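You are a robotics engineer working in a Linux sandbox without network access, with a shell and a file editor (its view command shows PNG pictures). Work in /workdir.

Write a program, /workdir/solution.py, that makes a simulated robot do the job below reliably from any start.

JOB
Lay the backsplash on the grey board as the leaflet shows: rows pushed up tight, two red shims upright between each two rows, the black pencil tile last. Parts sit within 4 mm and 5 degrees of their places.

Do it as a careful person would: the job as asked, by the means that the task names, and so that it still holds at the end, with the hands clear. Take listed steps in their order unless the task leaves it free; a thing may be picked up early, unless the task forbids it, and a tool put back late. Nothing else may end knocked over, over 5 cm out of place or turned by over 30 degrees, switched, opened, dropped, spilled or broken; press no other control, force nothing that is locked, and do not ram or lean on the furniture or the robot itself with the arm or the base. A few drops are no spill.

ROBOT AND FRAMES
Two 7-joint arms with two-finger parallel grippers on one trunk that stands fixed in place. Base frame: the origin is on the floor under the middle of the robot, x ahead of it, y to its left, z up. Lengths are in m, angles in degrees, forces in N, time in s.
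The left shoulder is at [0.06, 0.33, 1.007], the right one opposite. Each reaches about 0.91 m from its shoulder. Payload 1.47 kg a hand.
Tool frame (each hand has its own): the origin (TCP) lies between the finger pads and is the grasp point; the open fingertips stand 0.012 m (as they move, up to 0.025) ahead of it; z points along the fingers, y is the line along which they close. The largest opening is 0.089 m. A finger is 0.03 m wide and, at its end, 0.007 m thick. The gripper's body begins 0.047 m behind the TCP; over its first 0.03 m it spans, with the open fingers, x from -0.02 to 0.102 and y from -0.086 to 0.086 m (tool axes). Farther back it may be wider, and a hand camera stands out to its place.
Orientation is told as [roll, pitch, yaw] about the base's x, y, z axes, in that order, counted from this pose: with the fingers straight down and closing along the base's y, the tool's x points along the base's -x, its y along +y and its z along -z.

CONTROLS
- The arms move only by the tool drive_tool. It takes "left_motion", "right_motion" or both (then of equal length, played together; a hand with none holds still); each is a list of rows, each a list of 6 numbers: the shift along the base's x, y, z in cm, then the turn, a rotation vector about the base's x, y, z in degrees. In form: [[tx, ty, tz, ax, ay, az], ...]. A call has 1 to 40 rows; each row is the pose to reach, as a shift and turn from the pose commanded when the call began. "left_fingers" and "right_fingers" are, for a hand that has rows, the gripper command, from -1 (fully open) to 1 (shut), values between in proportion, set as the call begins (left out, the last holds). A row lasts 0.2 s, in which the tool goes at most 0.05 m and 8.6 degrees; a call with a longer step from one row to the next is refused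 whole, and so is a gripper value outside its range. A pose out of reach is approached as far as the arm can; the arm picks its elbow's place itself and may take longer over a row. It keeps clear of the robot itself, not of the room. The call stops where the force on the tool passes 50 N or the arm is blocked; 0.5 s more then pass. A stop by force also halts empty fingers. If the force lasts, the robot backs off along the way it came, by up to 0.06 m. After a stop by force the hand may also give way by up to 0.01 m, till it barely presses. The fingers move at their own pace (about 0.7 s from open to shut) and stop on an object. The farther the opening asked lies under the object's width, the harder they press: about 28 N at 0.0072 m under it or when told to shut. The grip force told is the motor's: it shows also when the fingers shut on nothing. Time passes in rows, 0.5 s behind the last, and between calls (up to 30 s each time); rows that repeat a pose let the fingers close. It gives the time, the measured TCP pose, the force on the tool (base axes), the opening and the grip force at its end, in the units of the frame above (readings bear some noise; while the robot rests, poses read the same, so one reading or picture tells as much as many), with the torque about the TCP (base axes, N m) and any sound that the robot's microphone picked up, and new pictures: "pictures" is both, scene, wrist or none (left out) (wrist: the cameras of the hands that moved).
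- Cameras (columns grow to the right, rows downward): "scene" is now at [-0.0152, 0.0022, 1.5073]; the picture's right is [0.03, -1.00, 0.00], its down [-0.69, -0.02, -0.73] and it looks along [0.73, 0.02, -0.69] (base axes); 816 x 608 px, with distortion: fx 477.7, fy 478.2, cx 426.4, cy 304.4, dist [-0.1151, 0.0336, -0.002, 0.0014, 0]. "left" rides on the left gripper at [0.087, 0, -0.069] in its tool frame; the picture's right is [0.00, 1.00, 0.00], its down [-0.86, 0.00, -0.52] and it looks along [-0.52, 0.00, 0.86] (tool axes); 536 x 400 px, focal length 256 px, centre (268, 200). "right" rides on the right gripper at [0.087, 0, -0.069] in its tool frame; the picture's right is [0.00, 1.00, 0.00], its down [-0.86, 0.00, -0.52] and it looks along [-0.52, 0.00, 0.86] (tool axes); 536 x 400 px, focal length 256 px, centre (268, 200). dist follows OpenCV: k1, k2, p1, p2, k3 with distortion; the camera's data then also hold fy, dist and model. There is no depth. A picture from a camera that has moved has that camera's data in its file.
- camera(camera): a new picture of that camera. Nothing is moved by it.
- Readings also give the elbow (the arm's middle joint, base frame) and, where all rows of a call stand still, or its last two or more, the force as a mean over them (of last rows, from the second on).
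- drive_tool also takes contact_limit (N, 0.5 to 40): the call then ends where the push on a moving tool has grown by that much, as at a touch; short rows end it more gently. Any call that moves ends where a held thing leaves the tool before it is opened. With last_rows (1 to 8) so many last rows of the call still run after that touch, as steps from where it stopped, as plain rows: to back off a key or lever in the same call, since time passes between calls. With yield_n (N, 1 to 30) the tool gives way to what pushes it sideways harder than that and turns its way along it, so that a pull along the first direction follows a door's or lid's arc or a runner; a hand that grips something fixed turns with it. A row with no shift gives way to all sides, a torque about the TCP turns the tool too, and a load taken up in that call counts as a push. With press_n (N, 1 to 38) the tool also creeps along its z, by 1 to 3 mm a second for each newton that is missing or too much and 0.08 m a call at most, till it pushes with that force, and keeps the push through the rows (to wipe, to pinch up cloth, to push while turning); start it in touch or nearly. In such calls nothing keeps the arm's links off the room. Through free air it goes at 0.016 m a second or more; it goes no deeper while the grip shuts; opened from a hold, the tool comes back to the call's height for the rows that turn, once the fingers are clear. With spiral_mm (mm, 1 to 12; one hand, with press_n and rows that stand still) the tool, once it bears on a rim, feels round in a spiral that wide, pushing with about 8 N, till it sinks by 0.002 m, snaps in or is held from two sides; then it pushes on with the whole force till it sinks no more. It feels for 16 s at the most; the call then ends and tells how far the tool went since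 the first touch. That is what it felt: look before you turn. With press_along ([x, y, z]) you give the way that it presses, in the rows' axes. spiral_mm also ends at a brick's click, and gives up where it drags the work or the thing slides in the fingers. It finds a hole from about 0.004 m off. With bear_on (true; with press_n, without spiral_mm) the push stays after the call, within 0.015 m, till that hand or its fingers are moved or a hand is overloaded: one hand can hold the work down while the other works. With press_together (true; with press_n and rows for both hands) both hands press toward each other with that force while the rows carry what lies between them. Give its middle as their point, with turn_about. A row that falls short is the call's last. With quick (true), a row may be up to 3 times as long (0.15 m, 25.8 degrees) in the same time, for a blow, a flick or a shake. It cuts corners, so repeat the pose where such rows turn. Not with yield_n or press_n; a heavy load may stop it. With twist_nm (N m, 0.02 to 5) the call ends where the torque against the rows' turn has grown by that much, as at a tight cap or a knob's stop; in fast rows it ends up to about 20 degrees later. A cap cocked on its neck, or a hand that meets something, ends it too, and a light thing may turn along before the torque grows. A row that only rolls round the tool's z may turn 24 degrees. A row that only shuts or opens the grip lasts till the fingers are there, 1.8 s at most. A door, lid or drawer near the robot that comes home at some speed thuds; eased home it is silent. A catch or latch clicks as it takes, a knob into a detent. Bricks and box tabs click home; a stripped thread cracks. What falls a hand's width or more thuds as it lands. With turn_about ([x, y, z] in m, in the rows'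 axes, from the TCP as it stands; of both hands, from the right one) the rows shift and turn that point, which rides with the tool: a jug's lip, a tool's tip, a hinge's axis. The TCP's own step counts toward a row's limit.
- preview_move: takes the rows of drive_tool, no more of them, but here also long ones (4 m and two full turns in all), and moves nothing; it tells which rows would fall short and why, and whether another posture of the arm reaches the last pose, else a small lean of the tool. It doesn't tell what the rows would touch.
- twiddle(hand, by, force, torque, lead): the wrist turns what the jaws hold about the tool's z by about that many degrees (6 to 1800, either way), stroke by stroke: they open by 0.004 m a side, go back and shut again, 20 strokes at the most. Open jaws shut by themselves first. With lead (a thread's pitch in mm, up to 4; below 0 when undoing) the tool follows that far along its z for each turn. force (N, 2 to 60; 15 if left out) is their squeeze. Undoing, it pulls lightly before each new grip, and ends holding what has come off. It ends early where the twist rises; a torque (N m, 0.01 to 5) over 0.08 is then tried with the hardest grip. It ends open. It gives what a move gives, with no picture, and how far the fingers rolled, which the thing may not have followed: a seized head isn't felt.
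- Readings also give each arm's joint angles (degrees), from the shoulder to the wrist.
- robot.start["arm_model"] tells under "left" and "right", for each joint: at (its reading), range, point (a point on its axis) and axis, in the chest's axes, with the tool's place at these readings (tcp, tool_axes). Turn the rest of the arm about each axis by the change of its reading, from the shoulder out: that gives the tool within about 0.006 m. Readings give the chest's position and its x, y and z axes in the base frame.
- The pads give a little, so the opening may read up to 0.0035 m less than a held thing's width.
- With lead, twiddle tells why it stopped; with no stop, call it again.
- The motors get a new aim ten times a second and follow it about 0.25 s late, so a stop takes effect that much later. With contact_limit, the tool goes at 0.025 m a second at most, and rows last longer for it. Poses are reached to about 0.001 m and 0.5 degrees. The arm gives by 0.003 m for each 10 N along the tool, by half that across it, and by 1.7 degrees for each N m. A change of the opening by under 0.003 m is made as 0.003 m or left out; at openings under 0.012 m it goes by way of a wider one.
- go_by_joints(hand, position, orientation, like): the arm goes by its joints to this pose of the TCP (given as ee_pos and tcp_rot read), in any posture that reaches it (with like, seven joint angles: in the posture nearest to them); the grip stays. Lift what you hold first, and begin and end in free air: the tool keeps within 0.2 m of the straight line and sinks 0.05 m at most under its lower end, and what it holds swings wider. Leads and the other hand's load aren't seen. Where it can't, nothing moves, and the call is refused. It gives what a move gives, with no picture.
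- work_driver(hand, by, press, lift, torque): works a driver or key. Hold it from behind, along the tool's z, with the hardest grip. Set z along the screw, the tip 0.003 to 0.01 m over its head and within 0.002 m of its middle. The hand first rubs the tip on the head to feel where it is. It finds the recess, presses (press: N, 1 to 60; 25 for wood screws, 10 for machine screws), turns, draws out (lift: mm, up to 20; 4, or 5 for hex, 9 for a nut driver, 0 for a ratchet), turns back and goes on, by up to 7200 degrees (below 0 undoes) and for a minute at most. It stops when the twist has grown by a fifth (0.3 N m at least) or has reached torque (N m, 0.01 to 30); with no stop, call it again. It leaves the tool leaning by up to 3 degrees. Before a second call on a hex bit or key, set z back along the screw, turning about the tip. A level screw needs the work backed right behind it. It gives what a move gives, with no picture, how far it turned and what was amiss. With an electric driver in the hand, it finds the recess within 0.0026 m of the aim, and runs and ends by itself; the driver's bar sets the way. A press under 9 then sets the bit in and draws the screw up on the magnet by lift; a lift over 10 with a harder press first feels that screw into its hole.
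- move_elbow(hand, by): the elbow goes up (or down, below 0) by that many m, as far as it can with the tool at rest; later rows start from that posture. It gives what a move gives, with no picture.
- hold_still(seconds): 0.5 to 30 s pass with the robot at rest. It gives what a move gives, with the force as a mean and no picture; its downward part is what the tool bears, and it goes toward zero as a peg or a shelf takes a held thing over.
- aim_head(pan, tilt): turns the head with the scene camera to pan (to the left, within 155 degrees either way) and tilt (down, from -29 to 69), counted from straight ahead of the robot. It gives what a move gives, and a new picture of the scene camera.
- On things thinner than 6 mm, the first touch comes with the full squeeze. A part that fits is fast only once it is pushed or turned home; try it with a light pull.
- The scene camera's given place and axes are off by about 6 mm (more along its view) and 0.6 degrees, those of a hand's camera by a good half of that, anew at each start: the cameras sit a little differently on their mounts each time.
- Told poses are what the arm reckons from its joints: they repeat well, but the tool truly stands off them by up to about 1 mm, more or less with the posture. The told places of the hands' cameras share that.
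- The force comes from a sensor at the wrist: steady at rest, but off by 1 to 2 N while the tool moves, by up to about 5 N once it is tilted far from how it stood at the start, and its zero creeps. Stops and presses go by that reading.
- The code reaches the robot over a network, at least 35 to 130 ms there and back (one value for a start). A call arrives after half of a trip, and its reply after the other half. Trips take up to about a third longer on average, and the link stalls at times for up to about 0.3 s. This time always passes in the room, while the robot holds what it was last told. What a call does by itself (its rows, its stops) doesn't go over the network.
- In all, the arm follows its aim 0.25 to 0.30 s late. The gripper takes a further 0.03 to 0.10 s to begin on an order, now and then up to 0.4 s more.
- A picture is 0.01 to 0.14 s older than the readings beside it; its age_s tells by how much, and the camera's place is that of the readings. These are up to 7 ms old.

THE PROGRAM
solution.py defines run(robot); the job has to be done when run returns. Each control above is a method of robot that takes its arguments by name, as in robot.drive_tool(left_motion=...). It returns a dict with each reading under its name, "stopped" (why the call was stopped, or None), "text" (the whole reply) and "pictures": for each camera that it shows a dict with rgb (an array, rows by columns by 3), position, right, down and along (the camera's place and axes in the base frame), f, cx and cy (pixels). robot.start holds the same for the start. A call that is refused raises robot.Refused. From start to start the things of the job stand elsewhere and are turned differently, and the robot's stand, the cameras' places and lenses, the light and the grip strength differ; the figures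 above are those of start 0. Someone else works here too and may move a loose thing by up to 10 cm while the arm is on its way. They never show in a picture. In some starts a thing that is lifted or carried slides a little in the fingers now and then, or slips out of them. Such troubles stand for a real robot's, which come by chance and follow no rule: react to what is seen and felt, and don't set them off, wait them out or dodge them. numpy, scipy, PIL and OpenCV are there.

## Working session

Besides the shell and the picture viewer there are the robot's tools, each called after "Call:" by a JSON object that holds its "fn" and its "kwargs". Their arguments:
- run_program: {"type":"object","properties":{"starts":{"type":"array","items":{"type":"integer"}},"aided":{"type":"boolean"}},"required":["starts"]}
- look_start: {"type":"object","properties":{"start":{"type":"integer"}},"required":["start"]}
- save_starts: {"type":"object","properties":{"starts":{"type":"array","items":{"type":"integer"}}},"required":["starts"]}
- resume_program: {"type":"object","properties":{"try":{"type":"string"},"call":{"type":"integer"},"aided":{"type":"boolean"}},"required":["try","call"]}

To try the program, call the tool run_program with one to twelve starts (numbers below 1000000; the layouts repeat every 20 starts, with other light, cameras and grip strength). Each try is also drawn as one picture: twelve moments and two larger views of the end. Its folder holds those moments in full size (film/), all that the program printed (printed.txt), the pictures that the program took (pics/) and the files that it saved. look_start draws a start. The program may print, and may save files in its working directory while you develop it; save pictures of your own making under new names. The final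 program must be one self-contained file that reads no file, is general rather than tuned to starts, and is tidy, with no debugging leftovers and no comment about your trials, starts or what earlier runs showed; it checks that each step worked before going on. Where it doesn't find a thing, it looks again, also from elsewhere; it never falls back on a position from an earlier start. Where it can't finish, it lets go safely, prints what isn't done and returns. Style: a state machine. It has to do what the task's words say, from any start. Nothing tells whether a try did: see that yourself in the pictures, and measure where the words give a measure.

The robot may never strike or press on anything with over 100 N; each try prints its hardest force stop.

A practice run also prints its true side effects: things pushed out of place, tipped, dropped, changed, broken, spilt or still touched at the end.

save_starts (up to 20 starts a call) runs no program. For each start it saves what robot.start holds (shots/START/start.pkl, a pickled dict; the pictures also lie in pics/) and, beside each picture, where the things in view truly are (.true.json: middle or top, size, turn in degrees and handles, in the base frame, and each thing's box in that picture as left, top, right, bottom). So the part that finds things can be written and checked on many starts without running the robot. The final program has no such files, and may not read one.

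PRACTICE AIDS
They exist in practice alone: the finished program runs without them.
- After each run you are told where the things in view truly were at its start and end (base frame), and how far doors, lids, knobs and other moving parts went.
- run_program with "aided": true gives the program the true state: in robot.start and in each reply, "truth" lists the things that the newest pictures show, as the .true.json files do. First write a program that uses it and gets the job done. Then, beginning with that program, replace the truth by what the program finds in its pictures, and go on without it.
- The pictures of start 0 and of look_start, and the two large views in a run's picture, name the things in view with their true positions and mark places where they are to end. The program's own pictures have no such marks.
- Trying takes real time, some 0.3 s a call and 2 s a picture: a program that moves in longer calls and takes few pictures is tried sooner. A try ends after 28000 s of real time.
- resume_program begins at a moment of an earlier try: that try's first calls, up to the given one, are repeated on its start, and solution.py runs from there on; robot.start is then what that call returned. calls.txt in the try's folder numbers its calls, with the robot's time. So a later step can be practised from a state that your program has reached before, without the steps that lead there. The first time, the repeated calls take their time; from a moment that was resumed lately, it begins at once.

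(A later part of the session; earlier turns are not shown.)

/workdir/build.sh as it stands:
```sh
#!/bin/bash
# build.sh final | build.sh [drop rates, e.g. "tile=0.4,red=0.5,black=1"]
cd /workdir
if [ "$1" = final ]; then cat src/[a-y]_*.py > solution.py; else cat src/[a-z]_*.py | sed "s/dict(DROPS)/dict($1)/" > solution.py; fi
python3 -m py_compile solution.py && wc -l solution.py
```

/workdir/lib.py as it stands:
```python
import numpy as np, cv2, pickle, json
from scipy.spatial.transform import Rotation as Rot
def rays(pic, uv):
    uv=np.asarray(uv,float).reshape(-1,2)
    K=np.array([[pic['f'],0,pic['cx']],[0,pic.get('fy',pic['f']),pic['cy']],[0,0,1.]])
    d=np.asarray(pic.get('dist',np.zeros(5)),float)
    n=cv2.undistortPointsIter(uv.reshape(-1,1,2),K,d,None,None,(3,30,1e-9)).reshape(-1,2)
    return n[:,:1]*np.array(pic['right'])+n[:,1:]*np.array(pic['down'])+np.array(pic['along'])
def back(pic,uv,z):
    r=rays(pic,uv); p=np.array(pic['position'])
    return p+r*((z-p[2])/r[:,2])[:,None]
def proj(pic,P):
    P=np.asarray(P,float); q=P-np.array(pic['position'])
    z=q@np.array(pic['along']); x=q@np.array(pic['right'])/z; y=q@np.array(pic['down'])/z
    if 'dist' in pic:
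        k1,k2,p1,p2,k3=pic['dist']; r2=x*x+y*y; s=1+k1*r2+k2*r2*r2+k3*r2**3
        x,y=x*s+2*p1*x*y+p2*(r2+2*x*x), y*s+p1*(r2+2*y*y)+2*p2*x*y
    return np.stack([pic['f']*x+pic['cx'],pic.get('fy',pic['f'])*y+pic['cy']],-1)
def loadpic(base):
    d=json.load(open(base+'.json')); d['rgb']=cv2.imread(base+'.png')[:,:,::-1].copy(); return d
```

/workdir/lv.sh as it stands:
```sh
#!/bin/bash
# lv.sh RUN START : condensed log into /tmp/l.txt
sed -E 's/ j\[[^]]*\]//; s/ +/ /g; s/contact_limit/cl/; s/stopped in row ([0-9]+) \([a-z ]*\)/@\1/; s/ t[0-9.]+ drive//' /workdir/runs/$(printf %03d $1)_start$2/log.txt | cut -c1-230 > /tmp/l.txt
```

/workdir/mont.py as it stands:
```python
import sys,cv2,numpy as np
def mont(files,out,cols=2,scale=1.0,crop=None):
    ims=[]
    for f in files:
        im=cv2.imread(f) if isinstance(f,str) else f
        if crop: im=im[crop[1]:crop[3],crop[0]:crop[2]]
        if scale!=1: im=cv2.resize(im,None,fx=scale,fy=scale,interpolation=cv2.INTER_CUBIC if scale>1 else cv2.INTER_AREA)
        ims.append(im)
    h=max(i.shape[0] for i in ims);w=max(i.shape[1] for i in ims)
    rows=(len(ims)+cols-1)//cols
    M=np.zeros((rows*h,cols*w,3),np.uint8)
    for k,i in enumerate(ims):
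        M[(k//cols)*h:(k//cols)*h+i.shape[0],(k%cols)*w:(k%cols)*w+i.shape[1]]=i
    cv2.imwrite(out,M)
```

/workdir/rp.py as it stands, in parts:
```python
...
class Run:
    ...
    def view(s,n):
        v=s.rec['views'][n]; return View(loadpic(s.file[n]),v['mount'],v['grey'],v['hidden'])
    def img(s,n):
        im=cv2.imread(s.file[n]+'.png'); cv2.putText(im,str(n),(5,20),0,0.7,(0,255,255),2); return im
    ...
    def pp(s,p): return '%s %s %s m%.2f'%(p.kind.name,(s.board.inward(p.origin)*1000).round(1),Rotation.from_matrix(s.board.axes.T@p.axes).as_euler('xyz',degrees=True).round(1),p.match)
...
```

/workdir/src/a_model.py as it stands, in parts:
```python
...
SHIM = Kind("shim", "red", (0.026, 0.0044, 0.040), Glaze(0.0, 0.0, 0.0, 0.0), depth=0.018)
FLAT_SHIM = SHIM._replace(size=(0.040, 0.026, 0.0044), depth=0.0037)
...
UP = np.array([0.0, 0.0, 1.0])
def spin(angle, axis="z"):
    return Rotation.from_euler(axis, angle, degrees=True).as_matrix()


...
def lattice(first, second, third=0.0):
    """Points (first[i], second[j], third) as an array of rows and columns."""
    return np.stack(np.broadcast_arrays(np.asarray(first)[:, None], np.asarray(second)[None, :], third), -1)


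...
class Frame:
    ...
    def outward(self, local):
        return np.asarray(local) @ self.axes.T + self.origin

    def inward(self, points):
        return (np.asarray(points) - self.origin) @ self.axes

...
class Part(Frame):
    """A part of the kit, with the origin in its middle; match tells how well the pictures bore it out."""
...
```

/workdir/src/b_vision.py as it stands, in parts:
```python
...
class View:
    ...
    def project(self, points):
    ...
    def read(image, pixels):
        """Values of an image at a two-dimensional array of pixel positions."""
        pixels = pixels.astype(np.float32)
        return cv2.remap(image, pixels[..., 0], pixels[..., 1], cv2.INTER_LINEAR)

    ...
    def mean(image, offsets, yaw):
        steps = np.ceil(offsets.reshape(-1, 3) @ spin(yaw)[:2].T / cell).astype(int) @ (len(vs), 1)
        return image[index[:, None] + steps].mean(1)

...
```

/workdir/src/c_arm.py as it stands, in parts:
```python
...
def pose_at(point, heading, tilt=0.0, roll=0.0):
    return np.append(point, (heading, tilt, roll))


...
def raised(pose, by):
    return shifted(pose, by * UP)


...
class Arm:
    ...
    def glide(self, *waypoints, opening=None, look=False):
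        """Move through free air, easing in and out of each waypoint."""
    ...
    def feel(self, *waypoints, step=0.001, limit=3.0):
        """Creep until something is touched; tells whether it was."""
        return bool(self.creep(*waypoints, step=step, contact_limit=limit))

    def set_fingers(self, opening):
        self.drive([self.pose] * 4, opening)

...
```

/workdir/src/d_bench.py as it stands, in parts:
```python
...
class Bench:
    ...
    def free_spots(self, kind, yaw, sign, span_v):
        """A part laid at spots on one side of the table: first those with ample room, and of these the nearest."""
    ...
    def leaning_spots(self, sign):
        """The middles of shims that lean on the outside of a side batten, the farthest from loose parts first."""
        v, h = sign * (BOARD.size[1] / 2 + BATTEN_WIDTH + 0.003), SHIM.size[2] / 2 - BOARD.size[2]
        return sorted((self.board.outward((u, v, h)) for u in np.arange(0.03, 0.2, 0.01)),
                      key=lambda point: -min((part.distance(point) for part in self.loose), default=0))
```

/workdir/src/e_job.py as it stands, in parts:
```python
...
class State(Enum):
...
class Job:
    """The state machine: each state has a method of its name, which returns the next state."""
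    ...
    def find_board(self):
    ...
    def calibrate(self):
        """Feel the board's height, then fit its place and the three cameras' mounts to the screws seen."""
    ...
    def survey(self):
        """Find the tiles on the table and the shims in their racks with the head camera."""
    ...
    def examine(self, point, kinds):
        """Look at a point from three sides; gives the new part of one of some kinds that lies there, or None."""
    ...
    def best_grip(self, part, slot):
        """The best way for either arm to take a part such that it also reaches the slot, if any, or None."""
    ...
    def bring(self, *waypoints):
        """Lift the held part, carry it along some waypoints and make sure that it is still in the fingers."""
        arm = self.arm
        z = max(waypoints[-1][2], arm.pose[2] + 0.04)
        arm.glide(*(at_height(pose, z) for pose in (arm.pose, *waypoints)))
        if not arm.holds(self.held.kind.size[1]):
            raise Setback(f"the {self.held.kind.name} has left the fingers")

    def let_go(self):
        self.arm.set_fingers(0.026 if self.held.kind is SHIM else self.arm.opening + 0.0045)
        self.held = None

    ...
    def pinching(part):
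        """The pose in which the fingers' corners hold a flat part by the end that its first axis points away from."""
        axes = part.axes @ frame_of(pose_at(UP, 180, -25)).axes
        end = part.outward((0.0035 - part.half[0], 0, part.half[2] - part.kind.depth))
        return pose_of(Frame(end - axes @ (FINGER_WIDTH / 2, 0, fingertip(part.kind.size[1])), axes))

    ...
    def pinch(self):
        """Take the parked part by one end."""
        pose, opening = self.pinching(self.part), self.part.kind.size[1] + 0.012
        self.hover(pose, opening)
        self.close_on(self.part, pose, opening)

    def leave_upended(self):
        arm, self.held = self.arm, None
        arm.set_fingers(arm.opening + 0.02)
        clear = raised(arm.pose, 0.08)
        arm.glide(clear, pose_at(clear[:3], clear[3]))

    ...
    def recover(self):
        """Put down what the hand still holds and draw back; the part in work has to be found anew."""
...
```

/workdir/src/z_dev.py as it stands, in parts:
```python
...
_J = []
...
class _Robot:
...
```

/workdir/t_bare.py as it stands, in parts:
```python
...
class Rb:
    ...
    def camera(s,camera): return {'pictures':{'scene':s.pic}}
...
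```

```bash
cd /workdir && cat > seg.sh <<'E'
#!/bin/bash
# seg.sh RUN START FROM TO [all]
cd /workdir; ./lv.sh $1 $2; a=$(grep -n "#$3 " /tmp/l.txt | head -1 | cut -d: -f1); b=$(grep -n "#$4 " /tmp/l.txt | head -1| cut -d: -f1); [ -z "$b" ] && b='$'
if [ -n "$5" ]; then sed -n "${a},${b}p" /tmp/l.txt; else sed -n "${a},${b}p" /tmp/l.txt | grep -v "^ #.* n[0-9]* .*w0.0[0-9]* $"; fi | grep -v "^CHOOSE" | grep -v "^ check .* tile" | grep -v "^CHECK" | sed 's/\[None\]//; s/uvh//' | cut -c1-200
E
chmod +x seg.sh; ./seg.sh 17 1 191 216 all; ./seg.sh 17 1 347 366 all
```

```text
 #191 r n3 [ 115. -268.9 82.3] rot[-0.1 28.3 90.2] F[ 0.3 0. -0.1] w0.0300 
 #192 r n27 [ 114.7 -266.9 81.8] rot[ 0. -15.1 -122.3] F[ 0.1 0.1 -0.1] w0.0380 
 #193 r n11 [ 115.4 -266.9 81.6] rot[ -0.1 -25. -90.1] F[0. 0.2 0. ] w0.0380 
 #194 r n3 [ 114.8 -266.6 26.1] rot[ -0.2 -25.1 -90.1] F[ 0.1 0.3 -0.1] w0.0380 
 #195 r n14 [ 115. -267. 17.3] rot[ -0.1 -25. -90.1] F[-0.1 0.2 0.5] w0.0380 cl=4.0 @13: TOUCH
 #196 r n4 [ 115.4 -266.8 17.8] rot[ 0. -25. -90.1] F[0.6 0.2 2.4] w0.0258 
 #197 r n20 [ 189.9 -182.2 76.3] rot[ 0.2 56.3 -89.9] F[ 0.2 0.2 -0.4] w0.0258 
 #198 r n3 [ 189.8 -182.2 50.5] rot[ 0.2 56.3 -89.9] F[ 0. 0.3 -0.4] w0.0258 
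 #199 r n38 [ 190.3 -182.7 24.5] rot[ 0.3 56.3 -89.8] F[0.3 0.2 0.3] w0.0258 cl=2.5 @30: TOUCH
 #200 camera
 STANDING tile shim [ 190.6 -157.3 8.9] y180 t9.0
 #201 r n4 [ 190.3 -182.7 24.5] rot[ 0.3 56.3 -89.8] F[ 0.1 0.2 -0.3] w0.0460 
 #202 r n15 [ 190.1 -182. 104.1] rot[ -0.2 0.1 -89.9] F[ 0. 0.2 -0.1] w0.0460 
 #203 r n19 [149.9 0.3 129.7] rot[ -0.1 0.2 -179.9] F[0.1 0.1 0.1] w0.0000 PIC 
 #204 r n6 [ 9.7 0.2 130.2] rot[ 0.2 15.4 -179.9] F[0.1 0.1 0. ] w0.0000 PIC 
 TRUE green tile [ 24.4 -26.6 4.9] 90.0 tilt 0
 check shim  [ 53.3 108.5 20. ] rpy [ 3.5 -0. 90.9] m0.76 err [ 1.1 -1.5 0.9]
APPROACH [shim of row 2 at -110 mm]
 #205 r n19 [ 190.3 -156.8 85.6] rot[ -0.1 0.2 -89.9] F[0.1 0.2 0. ] w0.0555 PIC 
 TRUE tile shim [ 194.7 -176.3 -9.1] 175.0 tilt 90
 SETBACK the shim is not where it was
RECOVER [shim of row 2 at -110 mm]
 #206 r n3 [ 189.4 -156.3 99.2] rot[ 0. 0.2 -89.9] F[0.2 0.1 0. ] w0.0555 
SEEK [shim of row 2 at -110 mm]
 #207 r n19 [ -20.4 -530.2 269.6] rot[ -0.2 0.3 -179.8] F[0.1 0.1 0.1] w0.0555 
 #208 camera
 #209 r n17 [ 174.5 -173.7 99.8] rot[ 0.1 28.2 -180. ] F[ 0.1 -0.1 0.2] w0.0889 PIC 
 TRUE tile shim [ 194.7 -176.3 -9.1] 175.0 tilt 90
 #210 r n6 [ 93.5 -88.7 100.1] rot[ 0.1 28.2 -180. ] F[0.3 0. 0.2] w0.0889 PIC 
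 TRUE white tile [ 81.5 -82.5 4.9] -91.0 tilt 0
 #211 r n8 [ 93.4 -259.6 100.4] rot[ 0. 28.3 180. ] F[0.3 0.4 0.2] w0.0889 PIC 
 examined [ 189. -174. -0.] -> ('shim  [ 194.5 -176.6 -8.3] rpy [ 3. -6. 174.] m0.83', (0.026, 0.04, 0.0044)) | TRUE tile shim [ 194.7 -176.3 -9.1] y175 t90.0
APPROACH 
 #212 r n8 [ 196.8 -175.6 78.5] rot[ 3. -5.7 173.8] F[0.3 0.1 0. ] w0.0695 PIC 
 TRUE tile shim [ 194.7 -176.3 -9.1] 175.0 tilt 90
 seen shim  [ 194.6 -177.2 -8.3] rpy [ 2.7 -6.1 176. ] m0.73 ('right', array([-4.1, -6.1, 2.7]), np.float64(0.0))
FREE 
GRIP 
 #213 r n6 [ 198. -168.8 29.5] rot[ 1.6 -5. 176.9] F[-2.3 5.8 12.2] w0.0460 
 SETBACK the right arm fell short of its aim
RECOVER 
 #214 r n4 [ 198.3 -176.3 91.6] rot[ 2.6 -5.6 176.2] F[ 0.2 0.1 -0.1] w0.0437 
 SETBACK the right arm fell short of its aim
RECOVER 
 #215 r n3 [ 198.3 -175.9 98.4] rot[ 2.6 -5.6 176.2] F[ 0.2 0.3 -0.2] w0.0437 
SEEK 
 #216 r n18 [ -20.6 -529.9 268.8] rot[ 0. -0.3 179.8] F[ 0.2 0.3 -0.2] w0.0437 
 #347 camera
 STANDING tile shim [ 190.6 -157.3 8.9] y0 t9.0
 #348 r n4 [ 190.3 -182.2 25.1] rot[ 0.1 55.8 -90.5] F[ 0.7 0.5 -0.2] w0.0460 
 #349 r n15 [ 190.3 -182.8 105.3] rot[ 0.5 -0.1 -90.3] F[0.8 0.1 0. ] w0.0460 
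 #350 r n19 [149.9 0. 130.3] rot[ 0.5 -0.2 179.7] F[ 0.8 0.4 -0.1] w0.0000 PIC 
 TRUE white tile [141.4 -26.4 4.9] -91.0 tilt 0
 #351 r n6 [ 9.4 -0.6 130. ] rot[ 0.1 14.9 179.7] F[1. 0.3 0. ] w0.0000 PIC 
 TRUE green tile [ 24.4 -26.6 4.9] 90.0 tilt 0
 check shim  [ 52.3 109. 20.3] rpy [ 6. -0.2 90.9] m0.73 err [ 0.1 -1. 0.9]
 check shim  [ 52.2 -109.7 20. ] rpy [ 0.1 0. 89.6] m1.00 err [ 0. 0.3 -0.4]
APPROACH [shim of row 3 at +110 mm]
 #352 r n19 [ 189.9 -156.2 84.9] rot[ 0.3 0.1 -90.5] F[ 0.8 0.4 -0.1] w0.0555 PIC 
 TRUE tile shim [ 195.7 -176.3 -9.1] -13.0 tilt 90
 seen shim  [ 190. -156.5 9. ] rpy [-9. 0. 0.] m0.90 ('right', array([-0.1, 0. , 9. ]), 0.018)
GRIP [shim of row 3 at +110 mm]
 #353 r n21 [ 189.5 -149.3 57.5] rot[ 9.3 -0.1 179.7] F[0.9 0.3 0.1] w0.0156 
 #354 r n10 [ 190.2 -152.3 35.9] rot[ 9.3 -0.1 179.7] F[1.1 0.4 0.1] w0.0156 cl=4.0 
 #355 r n4 [ 190.1 -152.4 35.8] rot[ 9.3 -0.1 179.7] F[1. 0.3 0. ] w0.0000 
 SETBACK the fingers missed the shim
RECOVER [shim of row 3 at +110 mm]
 #356 r n4 [ 190.1 -152.4 35.8] rot[ 9.3 -0.1 179.7] F[1.1 0.4 0. ] w0.0042 
 #357 r n4 [ 190. -152.1 99. ] rot[ 9.2 -0.1 179.6] F[1. 0.3 0.1] w0.0042 
SEEK [shim of row 3 at +110 mm]
 #358 r n18 [ -20. -529.7 269.2] rot[ 0.4 0.1 179.8] F[ 0.9 0.5 -0.1] w0.0042 
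 #359 camera
 #360 r n17 [ 174.9 -174.3 99.7] rot[ 0.5 27.7 179.7] F[1.1 0.3 0.2] w0.0889 PIC 
 TRUE tile shim [ 195.7 -176.3 -9.1] -13.0 tilt 90
 #361 r n6 [ 94.7 -89.4 100.5] rot[ 0.5 27.7 179.7] F[0.9 0.5 0. ] w0.0889 PIC 
 TRUE white tile [ 78.5 -82.5 4.9] -90.0 tilt 0
 #362 r n8 [ 95.4 -260.2 100.2] rot[ 0.3 27.8 179.6] F[1.1 0.5 0.2] w0.0889 PIC 
 examined [ 190. -175. -0.] -> ('shim  [ 195.4 -177.5 -8.8] rpy [ 0. 0. -103.1] m0.87', (0.04, 0.026, 0.0044)) | TRUE tile shim [ 195.7 -176.3 -9.1] y-13 t90.0
APPROACH 
 #363 r n17 [ 196.1 -177.7 77.7] rot[ 0.4 -0.2 -103.5] F[1. 0.2 0.1] w0.0559 PIC 
 TRUE tile shim [ 195.7 -176.3 -9.1] -13.0 tilt 90
 seen shim  [ 194.3 -182.6 -8.8] rpy [ 0. 0. -102.2] m0.76 ('right', array([77.7, 0. , 0. ]), np.float64(0.0))
FREE 
GRIP 
 #364 r n5 [ 194.7 -183.2 29.3] rot[ 0.5 -0.3 -102.6] F[-0.2 0.3 2.4] w0.0296 @5: the force on the tool passed its limit at 50 N (the readings are from after the stop)
 SETBACK the right arm was stopped: @5: the force on the tool passed its limit at 50 N (the readings are from after the stop); the commanded pose is now the measured one
RECOVER 
 #365 r n4 [ 195. -183.6 98. ] rot[ 0.5 -0.2 -102.6] F[ 1. 0.3 -0.2] w0.0300 
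SEEK 
 #366 r n17 [ -19.4 -530. 268.3] rot[ 0.3 -0.2 179.7] F[ 1.1 0.3 -0.1] w0.0300 
```

```bash
cd /workdir && sed -n '198,203p' runs/017_start1/calls.txt | cut -c1-150; cat > solution.py <<'E'
import numpy as np
def run(robot):
    p=np.array(robot.start["right_ee_pos"])
    def show(tag):
        r=robot.camera(camera="right"); T=r["truth"]; T=T["things"] if isinstance(T,dict) else T
        print(tag,r.get("t"),[(t["centre"],t["yaw"],t["tilt"]) for t in T if "shim" in t["name"] and np.linalg.norm(np.array(t["centre"][:2])-p[:2])<0.06])
    show("start")
    for k in range(8):
        robot.hold_still(seconds=0.5 if k<3 else 3); show(k)
E
```

```text
198 484.1 s drive_tool
199 490.7 s drive_tool
200 490.8 s camera
201 492.4 s drive_tool
202 496.0 s drive_tool
203 500.4 s drive_tool
```

Call:
{"fn": "resume_program", "kwargs": {"try": "017_start1", "call": 201, "aided": true}}

```text
start 1: the program ran to its end; ended at 517 s after 17 calls; force stops 0; side effects: none; picture: runs/018_start1/film.png
truly, at the start (base frame, m): white tile middle [0.34, 0.329, 0.745], turned -8.0 degrees; green tile middle [0.321, -0.181, 0.745], turned 0.0 degrees; blue half tile middle [0.417, -0.204, 0.745], turned -88.0 degrees; green half tile middle [0.46, 0.49, 0.745], turned -2.0 degrees; white tile middle [0.483, 0.413, 0.745], turned -2.0 degrees; white tile middle [0.36, 0.538, 0.745], turned 19.0 degrees; tile shim middle [0.615, 0.462, 0.764], turned -90.0 degrees; tile shim middle [0.615, -0.118, 0.764], turned -90.0 degrees; blue tile middle [0.516, -0.289, 0.745], turned 11.0 degrees; white tile middle [0.323, 0.41, 0.745], turned 6.0 degrees; green half tile middle [0.512, -0.203, 0.745], turned 159.0 degrees; tile shim middle [0.615, 0.4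, 0.764], turned -90.0 degrees; tile shim middle [0.615, -0.18, 0.764], turned -90.0 degrees; white half tile middle [0.546, 0.509, 0.745], turned 4.0 degrees; blue tile middle [0.332, -0.292, 0.745], turned 11.0 degrees; white tile middle [0.496, 0.321, 0.745], turned 14.0 degrees
truly, at the end (base frame, m): white tile middle [0.345, 0.192, 0.756], turned -90.0 degrees; green tile middle [0.345, 0.083, 0.756], turned 90.0 degrees; blue half tile middle [0.345, 0.0, 0.756], turned 0.0 degrees; green half tile middle [0.395, 0.218, 0.756], turned -90.0 degrees; white tile middle [0.406, 0.135, 0.756], turned -91.0 degrees; white tile middle [0.36, 0.538, 0.745], turned 19.0 degrees; tile shim middle [0.615, 0.462, 0.764], turned -90.0 degrees; blue tile middle [0.516, -0.289, 0.745], turned 11.0 degrees; white tile middle [0.323, 0.41, 0.745], turned 6.0 degrees; green half tile middle [0.512, -0.203, 0.745], turned 159.0 degrees; tile shim middle [0.615, 0.4, 0.764], turned -90.0 degrees; white half tile middle [0.546, 0.509, 0.745], turned 4.0 degrees; blue tile middle [0.332, -0.292, 0.745], turned 11.0 degrees; white tile middle [0.402, 0.027, 0.756], turned -91.0 degrees; tile shim middle [0.524, 0.318, 0.742], turned 1.0 degrees; pencil tile middle [0.398, -0.081, 0.748], turned -4.0 degrees
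start None []
0 None []
1 None []
2 None []
3 None []
4 None []
5 None []
6 None []
7 None []
```

```bash
cd /workdir && cat > exp_base.py <<'E'

def _setup(robot):
    r = _Robot(robot); j = Job(r); _J.append(j); j._dropped = {}; j._rng = np.random.default_rng(1); j._flipped = True
    j.find_board(); j.calibrate(); j.survey(); return r, j
def _true(j, point, radius=0.05):
    b = j.bench.board
    return [((b.inward(t["centre"]) * 1000).round().tolist(), t["yaw"], t["tilt"]) for t in j.robot.truth if np.linalg.norm(np.array(t["centre"][:2]) - point[:2]) < radius]
def _to(j, state, until):
    while state not in until: state = getattr(j, state.name.lower())()
    return state
def _flat_shim(j, shim):
    """take a racked shim, topple it on a free spot, find it, park it"""
    j.slot, j.part = None, shim; j.plan = j.best_grip(shim, None)
    _to(j, State.APPROACH, (State.PARK,))
    arm = j.arm; spot = j.bench.free_spots(FLAT_SHIM._replace(size=(0.08, 0.08, 0.004)), 0, arm.sign, (0.22, 0.5))[0]
    pose = pose_at(spot.origin + 0.05 * UP, j.bench.board.yaw, 0, 35)
    j.bring(raised(pose, 0.04)); arm.glide(pose); j.let_go(); arm.glide(raised(pose, 0.05), pose_at(raised(pose, 0.05)[:3], pose[3]))
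    part = j.examine(spot.origin, [SHIM]); j.bench.loose.append(part); j.part = part; j.plan = j.best_grip(part, None)
    return _to(j, State.APPROACH, (State.STAND_UP,))
E
cat > exp1.py <<'E'
def run(robot):
    r, j = _setup(robot); bench = j.bench
    shims = sorted([p for p in bench.loose if p.kind is SHIM], key=lambda p: -abs(bench.board.inward(p.origin)[1]))[:4]
    for shim, (lean, gap) in zip(shims, PARAMS):
        try:
            _flat_shim(j, shim); arm = j.arm; j.pinch()
            middle = bench.leaning_spots(arm.sign)[0]
            middle = middle + bench.board.axes[:, 1] * arm.sign * (gap / 1000 + 0.0022 - 0.02 * np.sin(np.radians(lean)) - 0.003)
            pose = j.pinching(Part(middle, j.part.axes @ spin(90 - lean, "y"), FLAT_SHIM))
            j.bring(raised(pose, 0.05)); arm.glide(raised(pose, 0.025)); arm.feel(raised(pose, -0.012), limit=2.5)
            r.camera(camera=arm.side); print("lean", lean, "gap", gap, "held", _true(j, middle, 0.025)); t0 = r.t
            arm.set_fingers(0.046); out = []
            for k in range(9):
                r.camera(camera=arm.side); t = _true(j, middle, 0.03); out.append((round(r.t - t0, 1), t and (t[0][0][1], t[0][2])))
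                r.hold_still(seconds=0.5 if k < 3 else 3)
            print("  ", out)
            j.leave_upended.__func__; j.held = None; clear = raised(arm.pose, 0.08); arm.glide(clear, pose_at(clear[:3], clear[3]))
            bench.loose.append(Part(middle, bench.board.axes, FLAT_SHIM._replace(size=(0.06, 0.08, 0.004))))
        except Setback as e:
            print("setback", e); j.recover()
E
cat > bx.sh <<'E'
#!/bin/bash
# bx.sh EXPFILE "python line"
cd /workdir; ./build.sh >/dev/null; cat exp_base.py >> solution.py; echo "$2" >> solution.py; cat $1 >> solution.py; python3 -m py_compile solution.py
E
chmod +x bx.sh; ./bx.sh exp1.py "PARAMS=[(9,3.9),(6,2.3),(4,1.5),(3,0.8)]"
```

```text
(no output)
```

Call:
{"fn": "run_program", "kwargs": {"starts": [1], "aided": true}}

```text
start 1: the program ran to its end; ended at 441 s after 188 calls; force stops 0; side effects: none; picture: runs/019_start1/film.png
truly, at the start (base frame, m): white tile middle [0.34, 0.329, 0.745], turned -8.0 degrees; green tile middle [0.321, -0.181, 0.745], turned 0.0 degrees; blue half tile middle [0.417, -0.204, 0.745], turned -88.0 degrees; green half tile middle [0.46, 0.49, 0.745], turned -2.0 degrees; white tile middle [0.483, 0.413, 0.745], turned -2.0 degrees; white tile middle [0.36, 0.538, 0.745], turned 19.0 degrees; tile shim middle [0.615, 0.462, 0.764], turned -90.0 degrees; tile shim middle [0.615, -0.118, 0.764], turned -90.0 degrees; blue tile middle [0.516, -0.289, 0.745], turned 11.0 degrees; white tile middle [0.323, 0.41, 0.745], turned 6.0 degrees; green half tile middle [0.512, -0.203, 0.745], turned 159.0 degrees; tile shim middle [0.615, 0.4, 0.764], turned -90.0 degrees; tile shim middle [0.615, -0.18, 0.764], turned -90.0 degrees; white half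 tile middle [0.546, 0.509, 0.745], turned 4.0 degrees; blue tile middle [0.332, -0.292, 0.745], turned 11.0 degrees; white tile middle [0.496, 0.321, 0.745], turned 14.0 degrees
truly, at the end (base frame, m): white tile middle [0.34, 0.329, 0.745], turned -8.0 degrees; green tile middle [0.321, -0.181, 0.745], turned 0.0 degrees; blue half tile middle [0.417, -0.204, 0.745], turned -88.0 degrees; green half tile middle [0.46, 0.49, 0.745], turned -2.0 degrees; white tile middle [0.483, 0.413, 0.745], turned -2.0 degrees; white tile middle [0.36, 0.538, 0.745], turned 19.0 degrees; tile shim middle [0.493, 0.572, 0.742], turned 2.0 degrees; tile shim middle [0.615, -0.118, 0.764], turned -90.0 degrees; blue tile middle [0.486, -0.38, 0.745], turned 14.0 degrees; white tile middle [0.323, 0.41, 0.745], turned 6.0 degrees; green half tile middle [0.512, -0.203, 0.745], turned 159.0 degrees; tile shim middle [0.411, 0.265, 0.76], turned 180.0 degrees; tile shim middle [0.44, -0.046, 0.76], turned 180.0 degrees; white half tile middle [0.546, 0.509, 0.745], turned 4.0 degrees; blue tile middle [0.332, -0.292, 0.745], turned 11.0 degrees; white tile middle [0.496, 0.321, 0.745], turned 14.0 degrees
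lean 9 gap 3.9 held []
   [(1.7, []), (2.9, []), (4.1, []), (5.2, []), (8.9, []), (12.6, []), (16.2, []), (19.9, []), (23.6, [])]
setback the fingers missed the shim
lean 4 gap 1.5 held [([120.0, -156.0, 9.0], 180.0, 4)]
   [(1.7, (-155.0, 9)), (2.9, (-155.0, 9)), (4.0, (-155.0, 9)), (5.2, (-155.0, 9)), (8.8, (-155.0, 9)), (12.5, (-155.0, 9)), (16.1, (-155.0, 9)), (19.8, (-155.0, 9)), (23.4, (-155.0, 9))]
lean 3 gap 0.8 held [([90.0, 157.0, 9.0], 180.0, 3)]
   [(1.7, (156.0, 4)), (2.9, (156.0, 4)), (4.0, (156.0, 4)), (5.2, (156.0, 4)), (8.8, (156.0, 4)), (12.5, (156.0, 4)), (16.2, (156.0, 4)), (19.8, (156.0, 4)), (23.5, (156.0, 4))]
```

```bash
cd /workdir && ./seg.sh 17 3 266 312 | grep -v "TRUE\|PIC\|camera\|^RECOVER\|^SEEK\|^APPROACH" | cut -c1-215; echo ....; ./seg.sh 17 3 599 660 | grep -v "TRUE\|PIC\|camera\|^RECOVER\|^SEEK\|^APPROACH\|check" | cut -c1-215 | tail -16; grep examined /tmp/l.txt | sed -n '5,7p' | cut -c1-220;  echo ....; ./seg.sh 17 5 30 37 all | cut -c1-220
```

```text
 SETBACK the shim is not where it was
 seen shim  [296.4 248.6 8. ] rpy [ -17.9 4.1 -178.3] m0.72 ('left', array([ -1.2, 13.6, -18.4]), np.float64(0.0))
FREE 
 #283 l n16 [301.7 244.3 47.9] rot[ -0.1 19.8 -178.1] F[-0.1 -0.3 -0.4] w0.0100 cl=3.0 @15: TOUCH
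 #284 l n18 [303.6 222.1 48. ] rot[ -0.1 20.2 -178. ] F[-0.3 1.4 4.6] w0.0100 press_n=5 
 SETBACK the shim is not where it was
 seen shim  [296. 231.1 9.3] rpy [ 24.2 4.7 178.9] m0.81 ('left', array([ 3.3, 13.8, 24.8]), np.float64(0.0))
FREE 
 #297 l n16 [301.3 235.8 48.2] rot[ 0.1 19.8 179.2] F[ 0.2 -0.4 0.7] w0.0100 cl=3.0 @15: TOUCH
 #298 l n27 [337.7 235.1 18.2] rot[ 0. 20.1 179.1] F[-3.4 0. 5.7] w0.0100 press_n=5 
 SETBACK the left arm fell short of its aim
 seen shim  [296.8 229.6 6.6] rpy [-3. -3.3 0.4] m0.74 ('left', array([ 1.2, 13.3, 3. ]), 0.018)
GRIP 
 #307 l n6 [295. 231.5 38.1] rot[ 3.1 13.3 -178.8] F[ 0. -0.6 -0.3] w0.0503 cl=4.0 
PARK 
 #311 l n27 [ 36.4 219.5 31. ] rot[ 0. 40. -179.9] F[ 0.2 -0.8 0. ] w0.0400 cl=3.0 @18: TOUCH
....
STAND_UP 
 #626 l n14 [130.5 266.3 17.7] rot[ 0. -25.1 90.3] F[-0.5 0.4 0.4] w0.0385 cl=4.0 @11: TOUCH
 #630 l n38 [189.8 182.6 26.5] rot[-0.2 56.1 90. ] F[0.2 0.3 0.1] w0.0259 cl=2.5 @28: TOUCH
 STANDING tile shim [218.9 203.9 -2.5] y-101 t107.0; white tile [151.9 186.1 -5.5] y8 t0.0
 SETBACK the shim is not where it was
 cpu 2.0
 seen shim  [ 175.8 -174.8 -8.8] rpy [ 0. 0. 154.5] m0.73 ('right', array([-25.3, 0. , 0. ]), np.float64(0.0))
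FREE 
GRIP 
 #649 r n14 [ 177.7 -177.9 19.6] rot[ -0.3 0.7 154.6] F[-0.1 -2.7 3.7] w0.0329 cl=4.0 @10: TOUCH
 SETBACK the fingers met something beside the shim
 seen shim  [ 181.6 -180.2 -8.8] rpy [ 0. 0. 155.8] m0.55 ('right', array([-24., 0., 0.]), np.float64(0.0))
FREE 
GRIP 
 #658 r n14 [ 181.7 -181.5 24.8] rot[ -0.4 0.4 156.5] F[-0.4 -0.6 1.8] w0.0296 cl=4.0 @3: TOUCH
 SETBACK the fingers met something beside the shim
 examined [307. 256. -0.] -> ('shim uvh [296.2 250.6 9.2] rpy [ 25.1 4.4 178.9] m0.78', (0.0044, 0.04, 0.026)) | TRUE tile shim [296.2 292.6 13.5] y-89 t0.0
 examined [307. 256. -0.] -> ('shim uvh [296.4 248.6 8. ] rpy [ -17.9 4.1 -178.3] m0.72', (0.0044, 0.04, 0.026)) | TRUE tile shim [296.2 292.6 13.5] y-89 t0.0
 examined [307. 234. -0.] -> ('shim uvh [296. 231.1 9.3] rpy [ 24.2 4.7 178.9] m0.81', (0.0044, 0.04, 0.026)) | TRUE 
....
 #30 l n3 [135.1 352.9 30.5] rot[ -0.1 -25. 90.4] F[ 0.1 0. -0.3] w0.0620 
 #31 l n6 [134.7 352.6 19.3] rot[ -0.1 -25. 90.4] F[0.2 0. 0.1] w0.0620 cl=4.0 
 #32 l n4 [134.7 352.5 19.4] rot[ -0.2 -25. 90.4] F[-0.1 0.1 0. ] w0.0501 
 #33 l n25 [135.4 371. 60.9] rot[-1.3 68.8 89.1] F[-0.1 -0.2 -0.4] w0.0501 @21: the arm was blocked (forearm on something outside)
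 SETBACK the left arm was stopped: @21: the arm was blocked (forearm on something outside); the commanded pose is now the measured one
RECOVER 
 #34 l n24 [140. 377.8 54.5] rot[-3.6 67.3 87.2] F[-0.1 0. -0.5] w0.0501 cl=3.0 @6: the arm was blocked (forearm on something outside)
 #35 l n4 [140.4 377.7 56.3] rot[-4.5 67.4 86.3] F[ 0.1 0. -0.1] w0.0553 
 #36 l n3 [138.8 377.7 95.8] rot[-3.7 67.7 87.1] F[0.1 0. 0.1] w0.0553 
SEEK 
 #37 l n24 [-167.5 460.6 269.8] rot[ -0.1 0.1 -179.7] F[ 0.1 0.1 -0.1] w0.0553 
```

```bash
cd /workdir && ./seg.sh 17 4 28 42 all | cut -c1-200;  python3 - <<'E'
from rp import *
ims=[]
for r,lo in (('17.3',268),('17.3',644),('17.5',285),('17.5',228)):
    R=Run(r); e=[e for e in R.rec['examined'] if e['views'] and e['views'][0]>=lo][0]; n=e['views'][0]
    print(r,n,e['out'] and (R.pp(Part(e['out'][0],e['out'][1],SHIM,e['out'][4])),e['out'][3]))
    ims.append(R.img(n)[:300,68:468])
mont(ims,'v/a.png',4)
E
```

```text
 #28 r n3 [ 150. -279.8 59. ] rot[ -0.1 0.1 -89.9] F[-0.1 0.1 -0.2] w0.0540 
TURN_OVER 
 #29 r n3 [ 149.8 -280.1 77.8] rot[ -0.1 0.1 -89.9] F[-0.1 0. -0.1] w0.0540 
 #30 r n6 [ 150.7 -262.4 82. ] rot[ -0.3 -25. -89.9] F[0.2 0. 0. ] w0.0619 
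 #31 r n3 [ 150.1 -262.6 29.6] rot[ -0.4 -25. -89.9] F[0.2 0.1 0. ] w0.0619 
 #32 r n6 [ 150.3 -262.8 19.7] rot[ -0.3 -25. -89.9] F[0.1 0.1 0.1] w0.0619 cl=4.0 
 #33 r n4 [ 150.6 -262.6 19.6] rot[ -0.3 -25. -90. ] F[0.1 0.1 2.7] w0.0500 
 #34 r n25 [ 150.4 -284.3 59.2] rot[ 1.8 85. -88.1] F[-0.7 -0.8 1. ] w0.0500 
 #35 r n4 [ 150.3 -284.2 59.1] rot[ 1.8 84.9 -88.2] F[-0.8 -0.9 1.4] w0.0699 
 #36 r n21 [ 150.2 -284.4 138.6] rot[ -0.1 -0.1 -90. ] F[-0.1 0. 0. ] w0.0699 
APPROACH 
 #37 r n19 [ -19.3 -328.9 269. ] rot[ 0. 0.1 -179.5] F[ 0. 0. -0.1] w0.0699 
 #38 l n11 [126. 384.3 77.7] rot[ -0.4 0. -160.5] F[ 0. 0.2 -0.3] w0.0800 PIC 
 TRUE green half tile [125.8 384.8 -5.7] 20.0 tilt 0
 seen flip me  [123.5 383.4 -6. ] rpy [ 0. 0. 20.] m1.00 ('left', array([19.9, 0. , 0. ]), 0.018)
GRIP 
 #39 l n5 [123.4 383.3 26.2] rot[ -0.4 0. -160.5] F[-0.4 0.1 0.1] w0.0609 
 #40 l n6 [123.4 383.3 20.1] rot[ -0.5 0. -160.4] F[0.1 0.2 0.1] w0.0609 cl=4.0 @5: TOUCH
 SETBACK the fingers met something beside the flip me
RECOVER 
 #41 l n4 [122.9 383.4 99. ] rot[ -0.4 0.1 -160.4] F[-0.2 0.2 -0.2] w0.0609 
SEEK 
 #42 l n11 [-20.7 510.9 268.8] rot[ -0.1 -0.1 179.8] F[0. 0. 0.] w0.0609 
17.3 269 ('shim [296.2 250.6   9.2] [ 25.1   4.4 178.9] m0.78', (0.0044, 0.04, 0.026))
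17.3 644 ('shim [ 175.4 -174.2   -8.8] [  0.    0.  154.5] m0.79', (0.04, 0.026, 0.0044))
17.5 288 ('shim [  28.4 -159.     5.3] [-2.9 42.6 88.9] m0.81', (0.0044, 0.026, 0.04))
17.5 228 ('shim [129.8 -86.4   2.8] [ -2.9   6.1 -69.1] m0.91', (0.026, 0.04, 0.0044))
```

View /workdir/v/a.png

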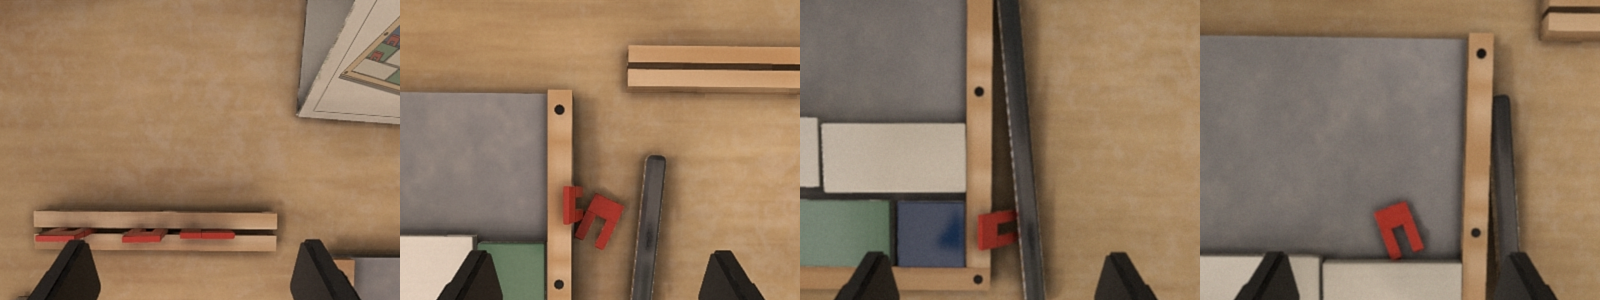

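```bash
cd /workdir && python3 - <<'E'
from rp import *
for r,n,vv in (('15.10',478,-0.31),('17.3',644,-0.25),('17.3',269,0.225),('15.10',426,0.31)):
    R=Run(r); v=R.view(n); us=np.arange(0.272,0.318,0.0001)
    P=R.board.outward(lattice(us,np.linspace(vv-0.006,vv+0.006,12),0.011)); prof=v.read(np.exp(v.logs[...,0]),v.project(P)).mean(1)
    g=np.gradient(cv2.GaussianBlur(prof[:,None],(1,0),0,sigmaY=2)[:,0]) if False else np.gradient(np.convolve(prof,np.ones(7)/7,'same'))
    idx=[i for i in range(8,len(g)-8) if abs(g[i])==abs(g[i-8:i+9]).max() and abs(g[i])>1.2]
    print(r,n,'cam u %.0f h %.0f'%tuple(R.board.inward(v.camera.origin)[[0,2]]*1000),[(round(us[i]*1000,1),round(float(g[i]),1)) for i in idx])
E
grep -h "seen shim" runs/01[567]*/log.txt | awk '{gsub(/\[/," "); if ($4>285 && $6>12 && $6<14) print $4}' | sort -n | awk '{a[NR]=$1} END{print NR, a[1], a[int(NR*0.1)], a[int(NR/2)], a[int(NR*0.9)], a[NR]}'; grep -h "loose shim" runs/01[567]*/log.txt | awk '{gsub(/\[/," "); print $4}' | sort -n | awk '{a[NR]=$1} END{print NR, a[1], a[int(NR*0.1)], a[int(NR/2)], a[int(NR*0.9)], a[NR]}'
```

```text
15.10 478 cam u 376 h 147 [(np.float64(285.8), 3.5), (np.float64(297.5), -9.8), (np.float64(301.9), 8.7), (np.float64(313.8), -9.2)]
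17.3 644 cam u 201 h 199 [(np.float64(276.2), 6.8), (np.float64(288.2), -10.8), (np.float64(293.1), 10.7), (np.float64(305.0), -6.1)]
17.3 269 cam u 334 h 201 [(np.float64(283.5), 6.0), (np.float64(295.7), -6.9), (np.float64(300.3), 10.2), (np.float64(312.4), -8.3)]
15.10 426 cam u 385 h 160 [(np.float64(285.4), 3.3), (np.float64(296.8), -9.4), (np.float64(301.7), 9.3), (np.float64(313.8), -7.7)]
50 293.7 294.2 295.3 296.4 296.9
367 290.6 292.1 293.4 294.4 295.2
```

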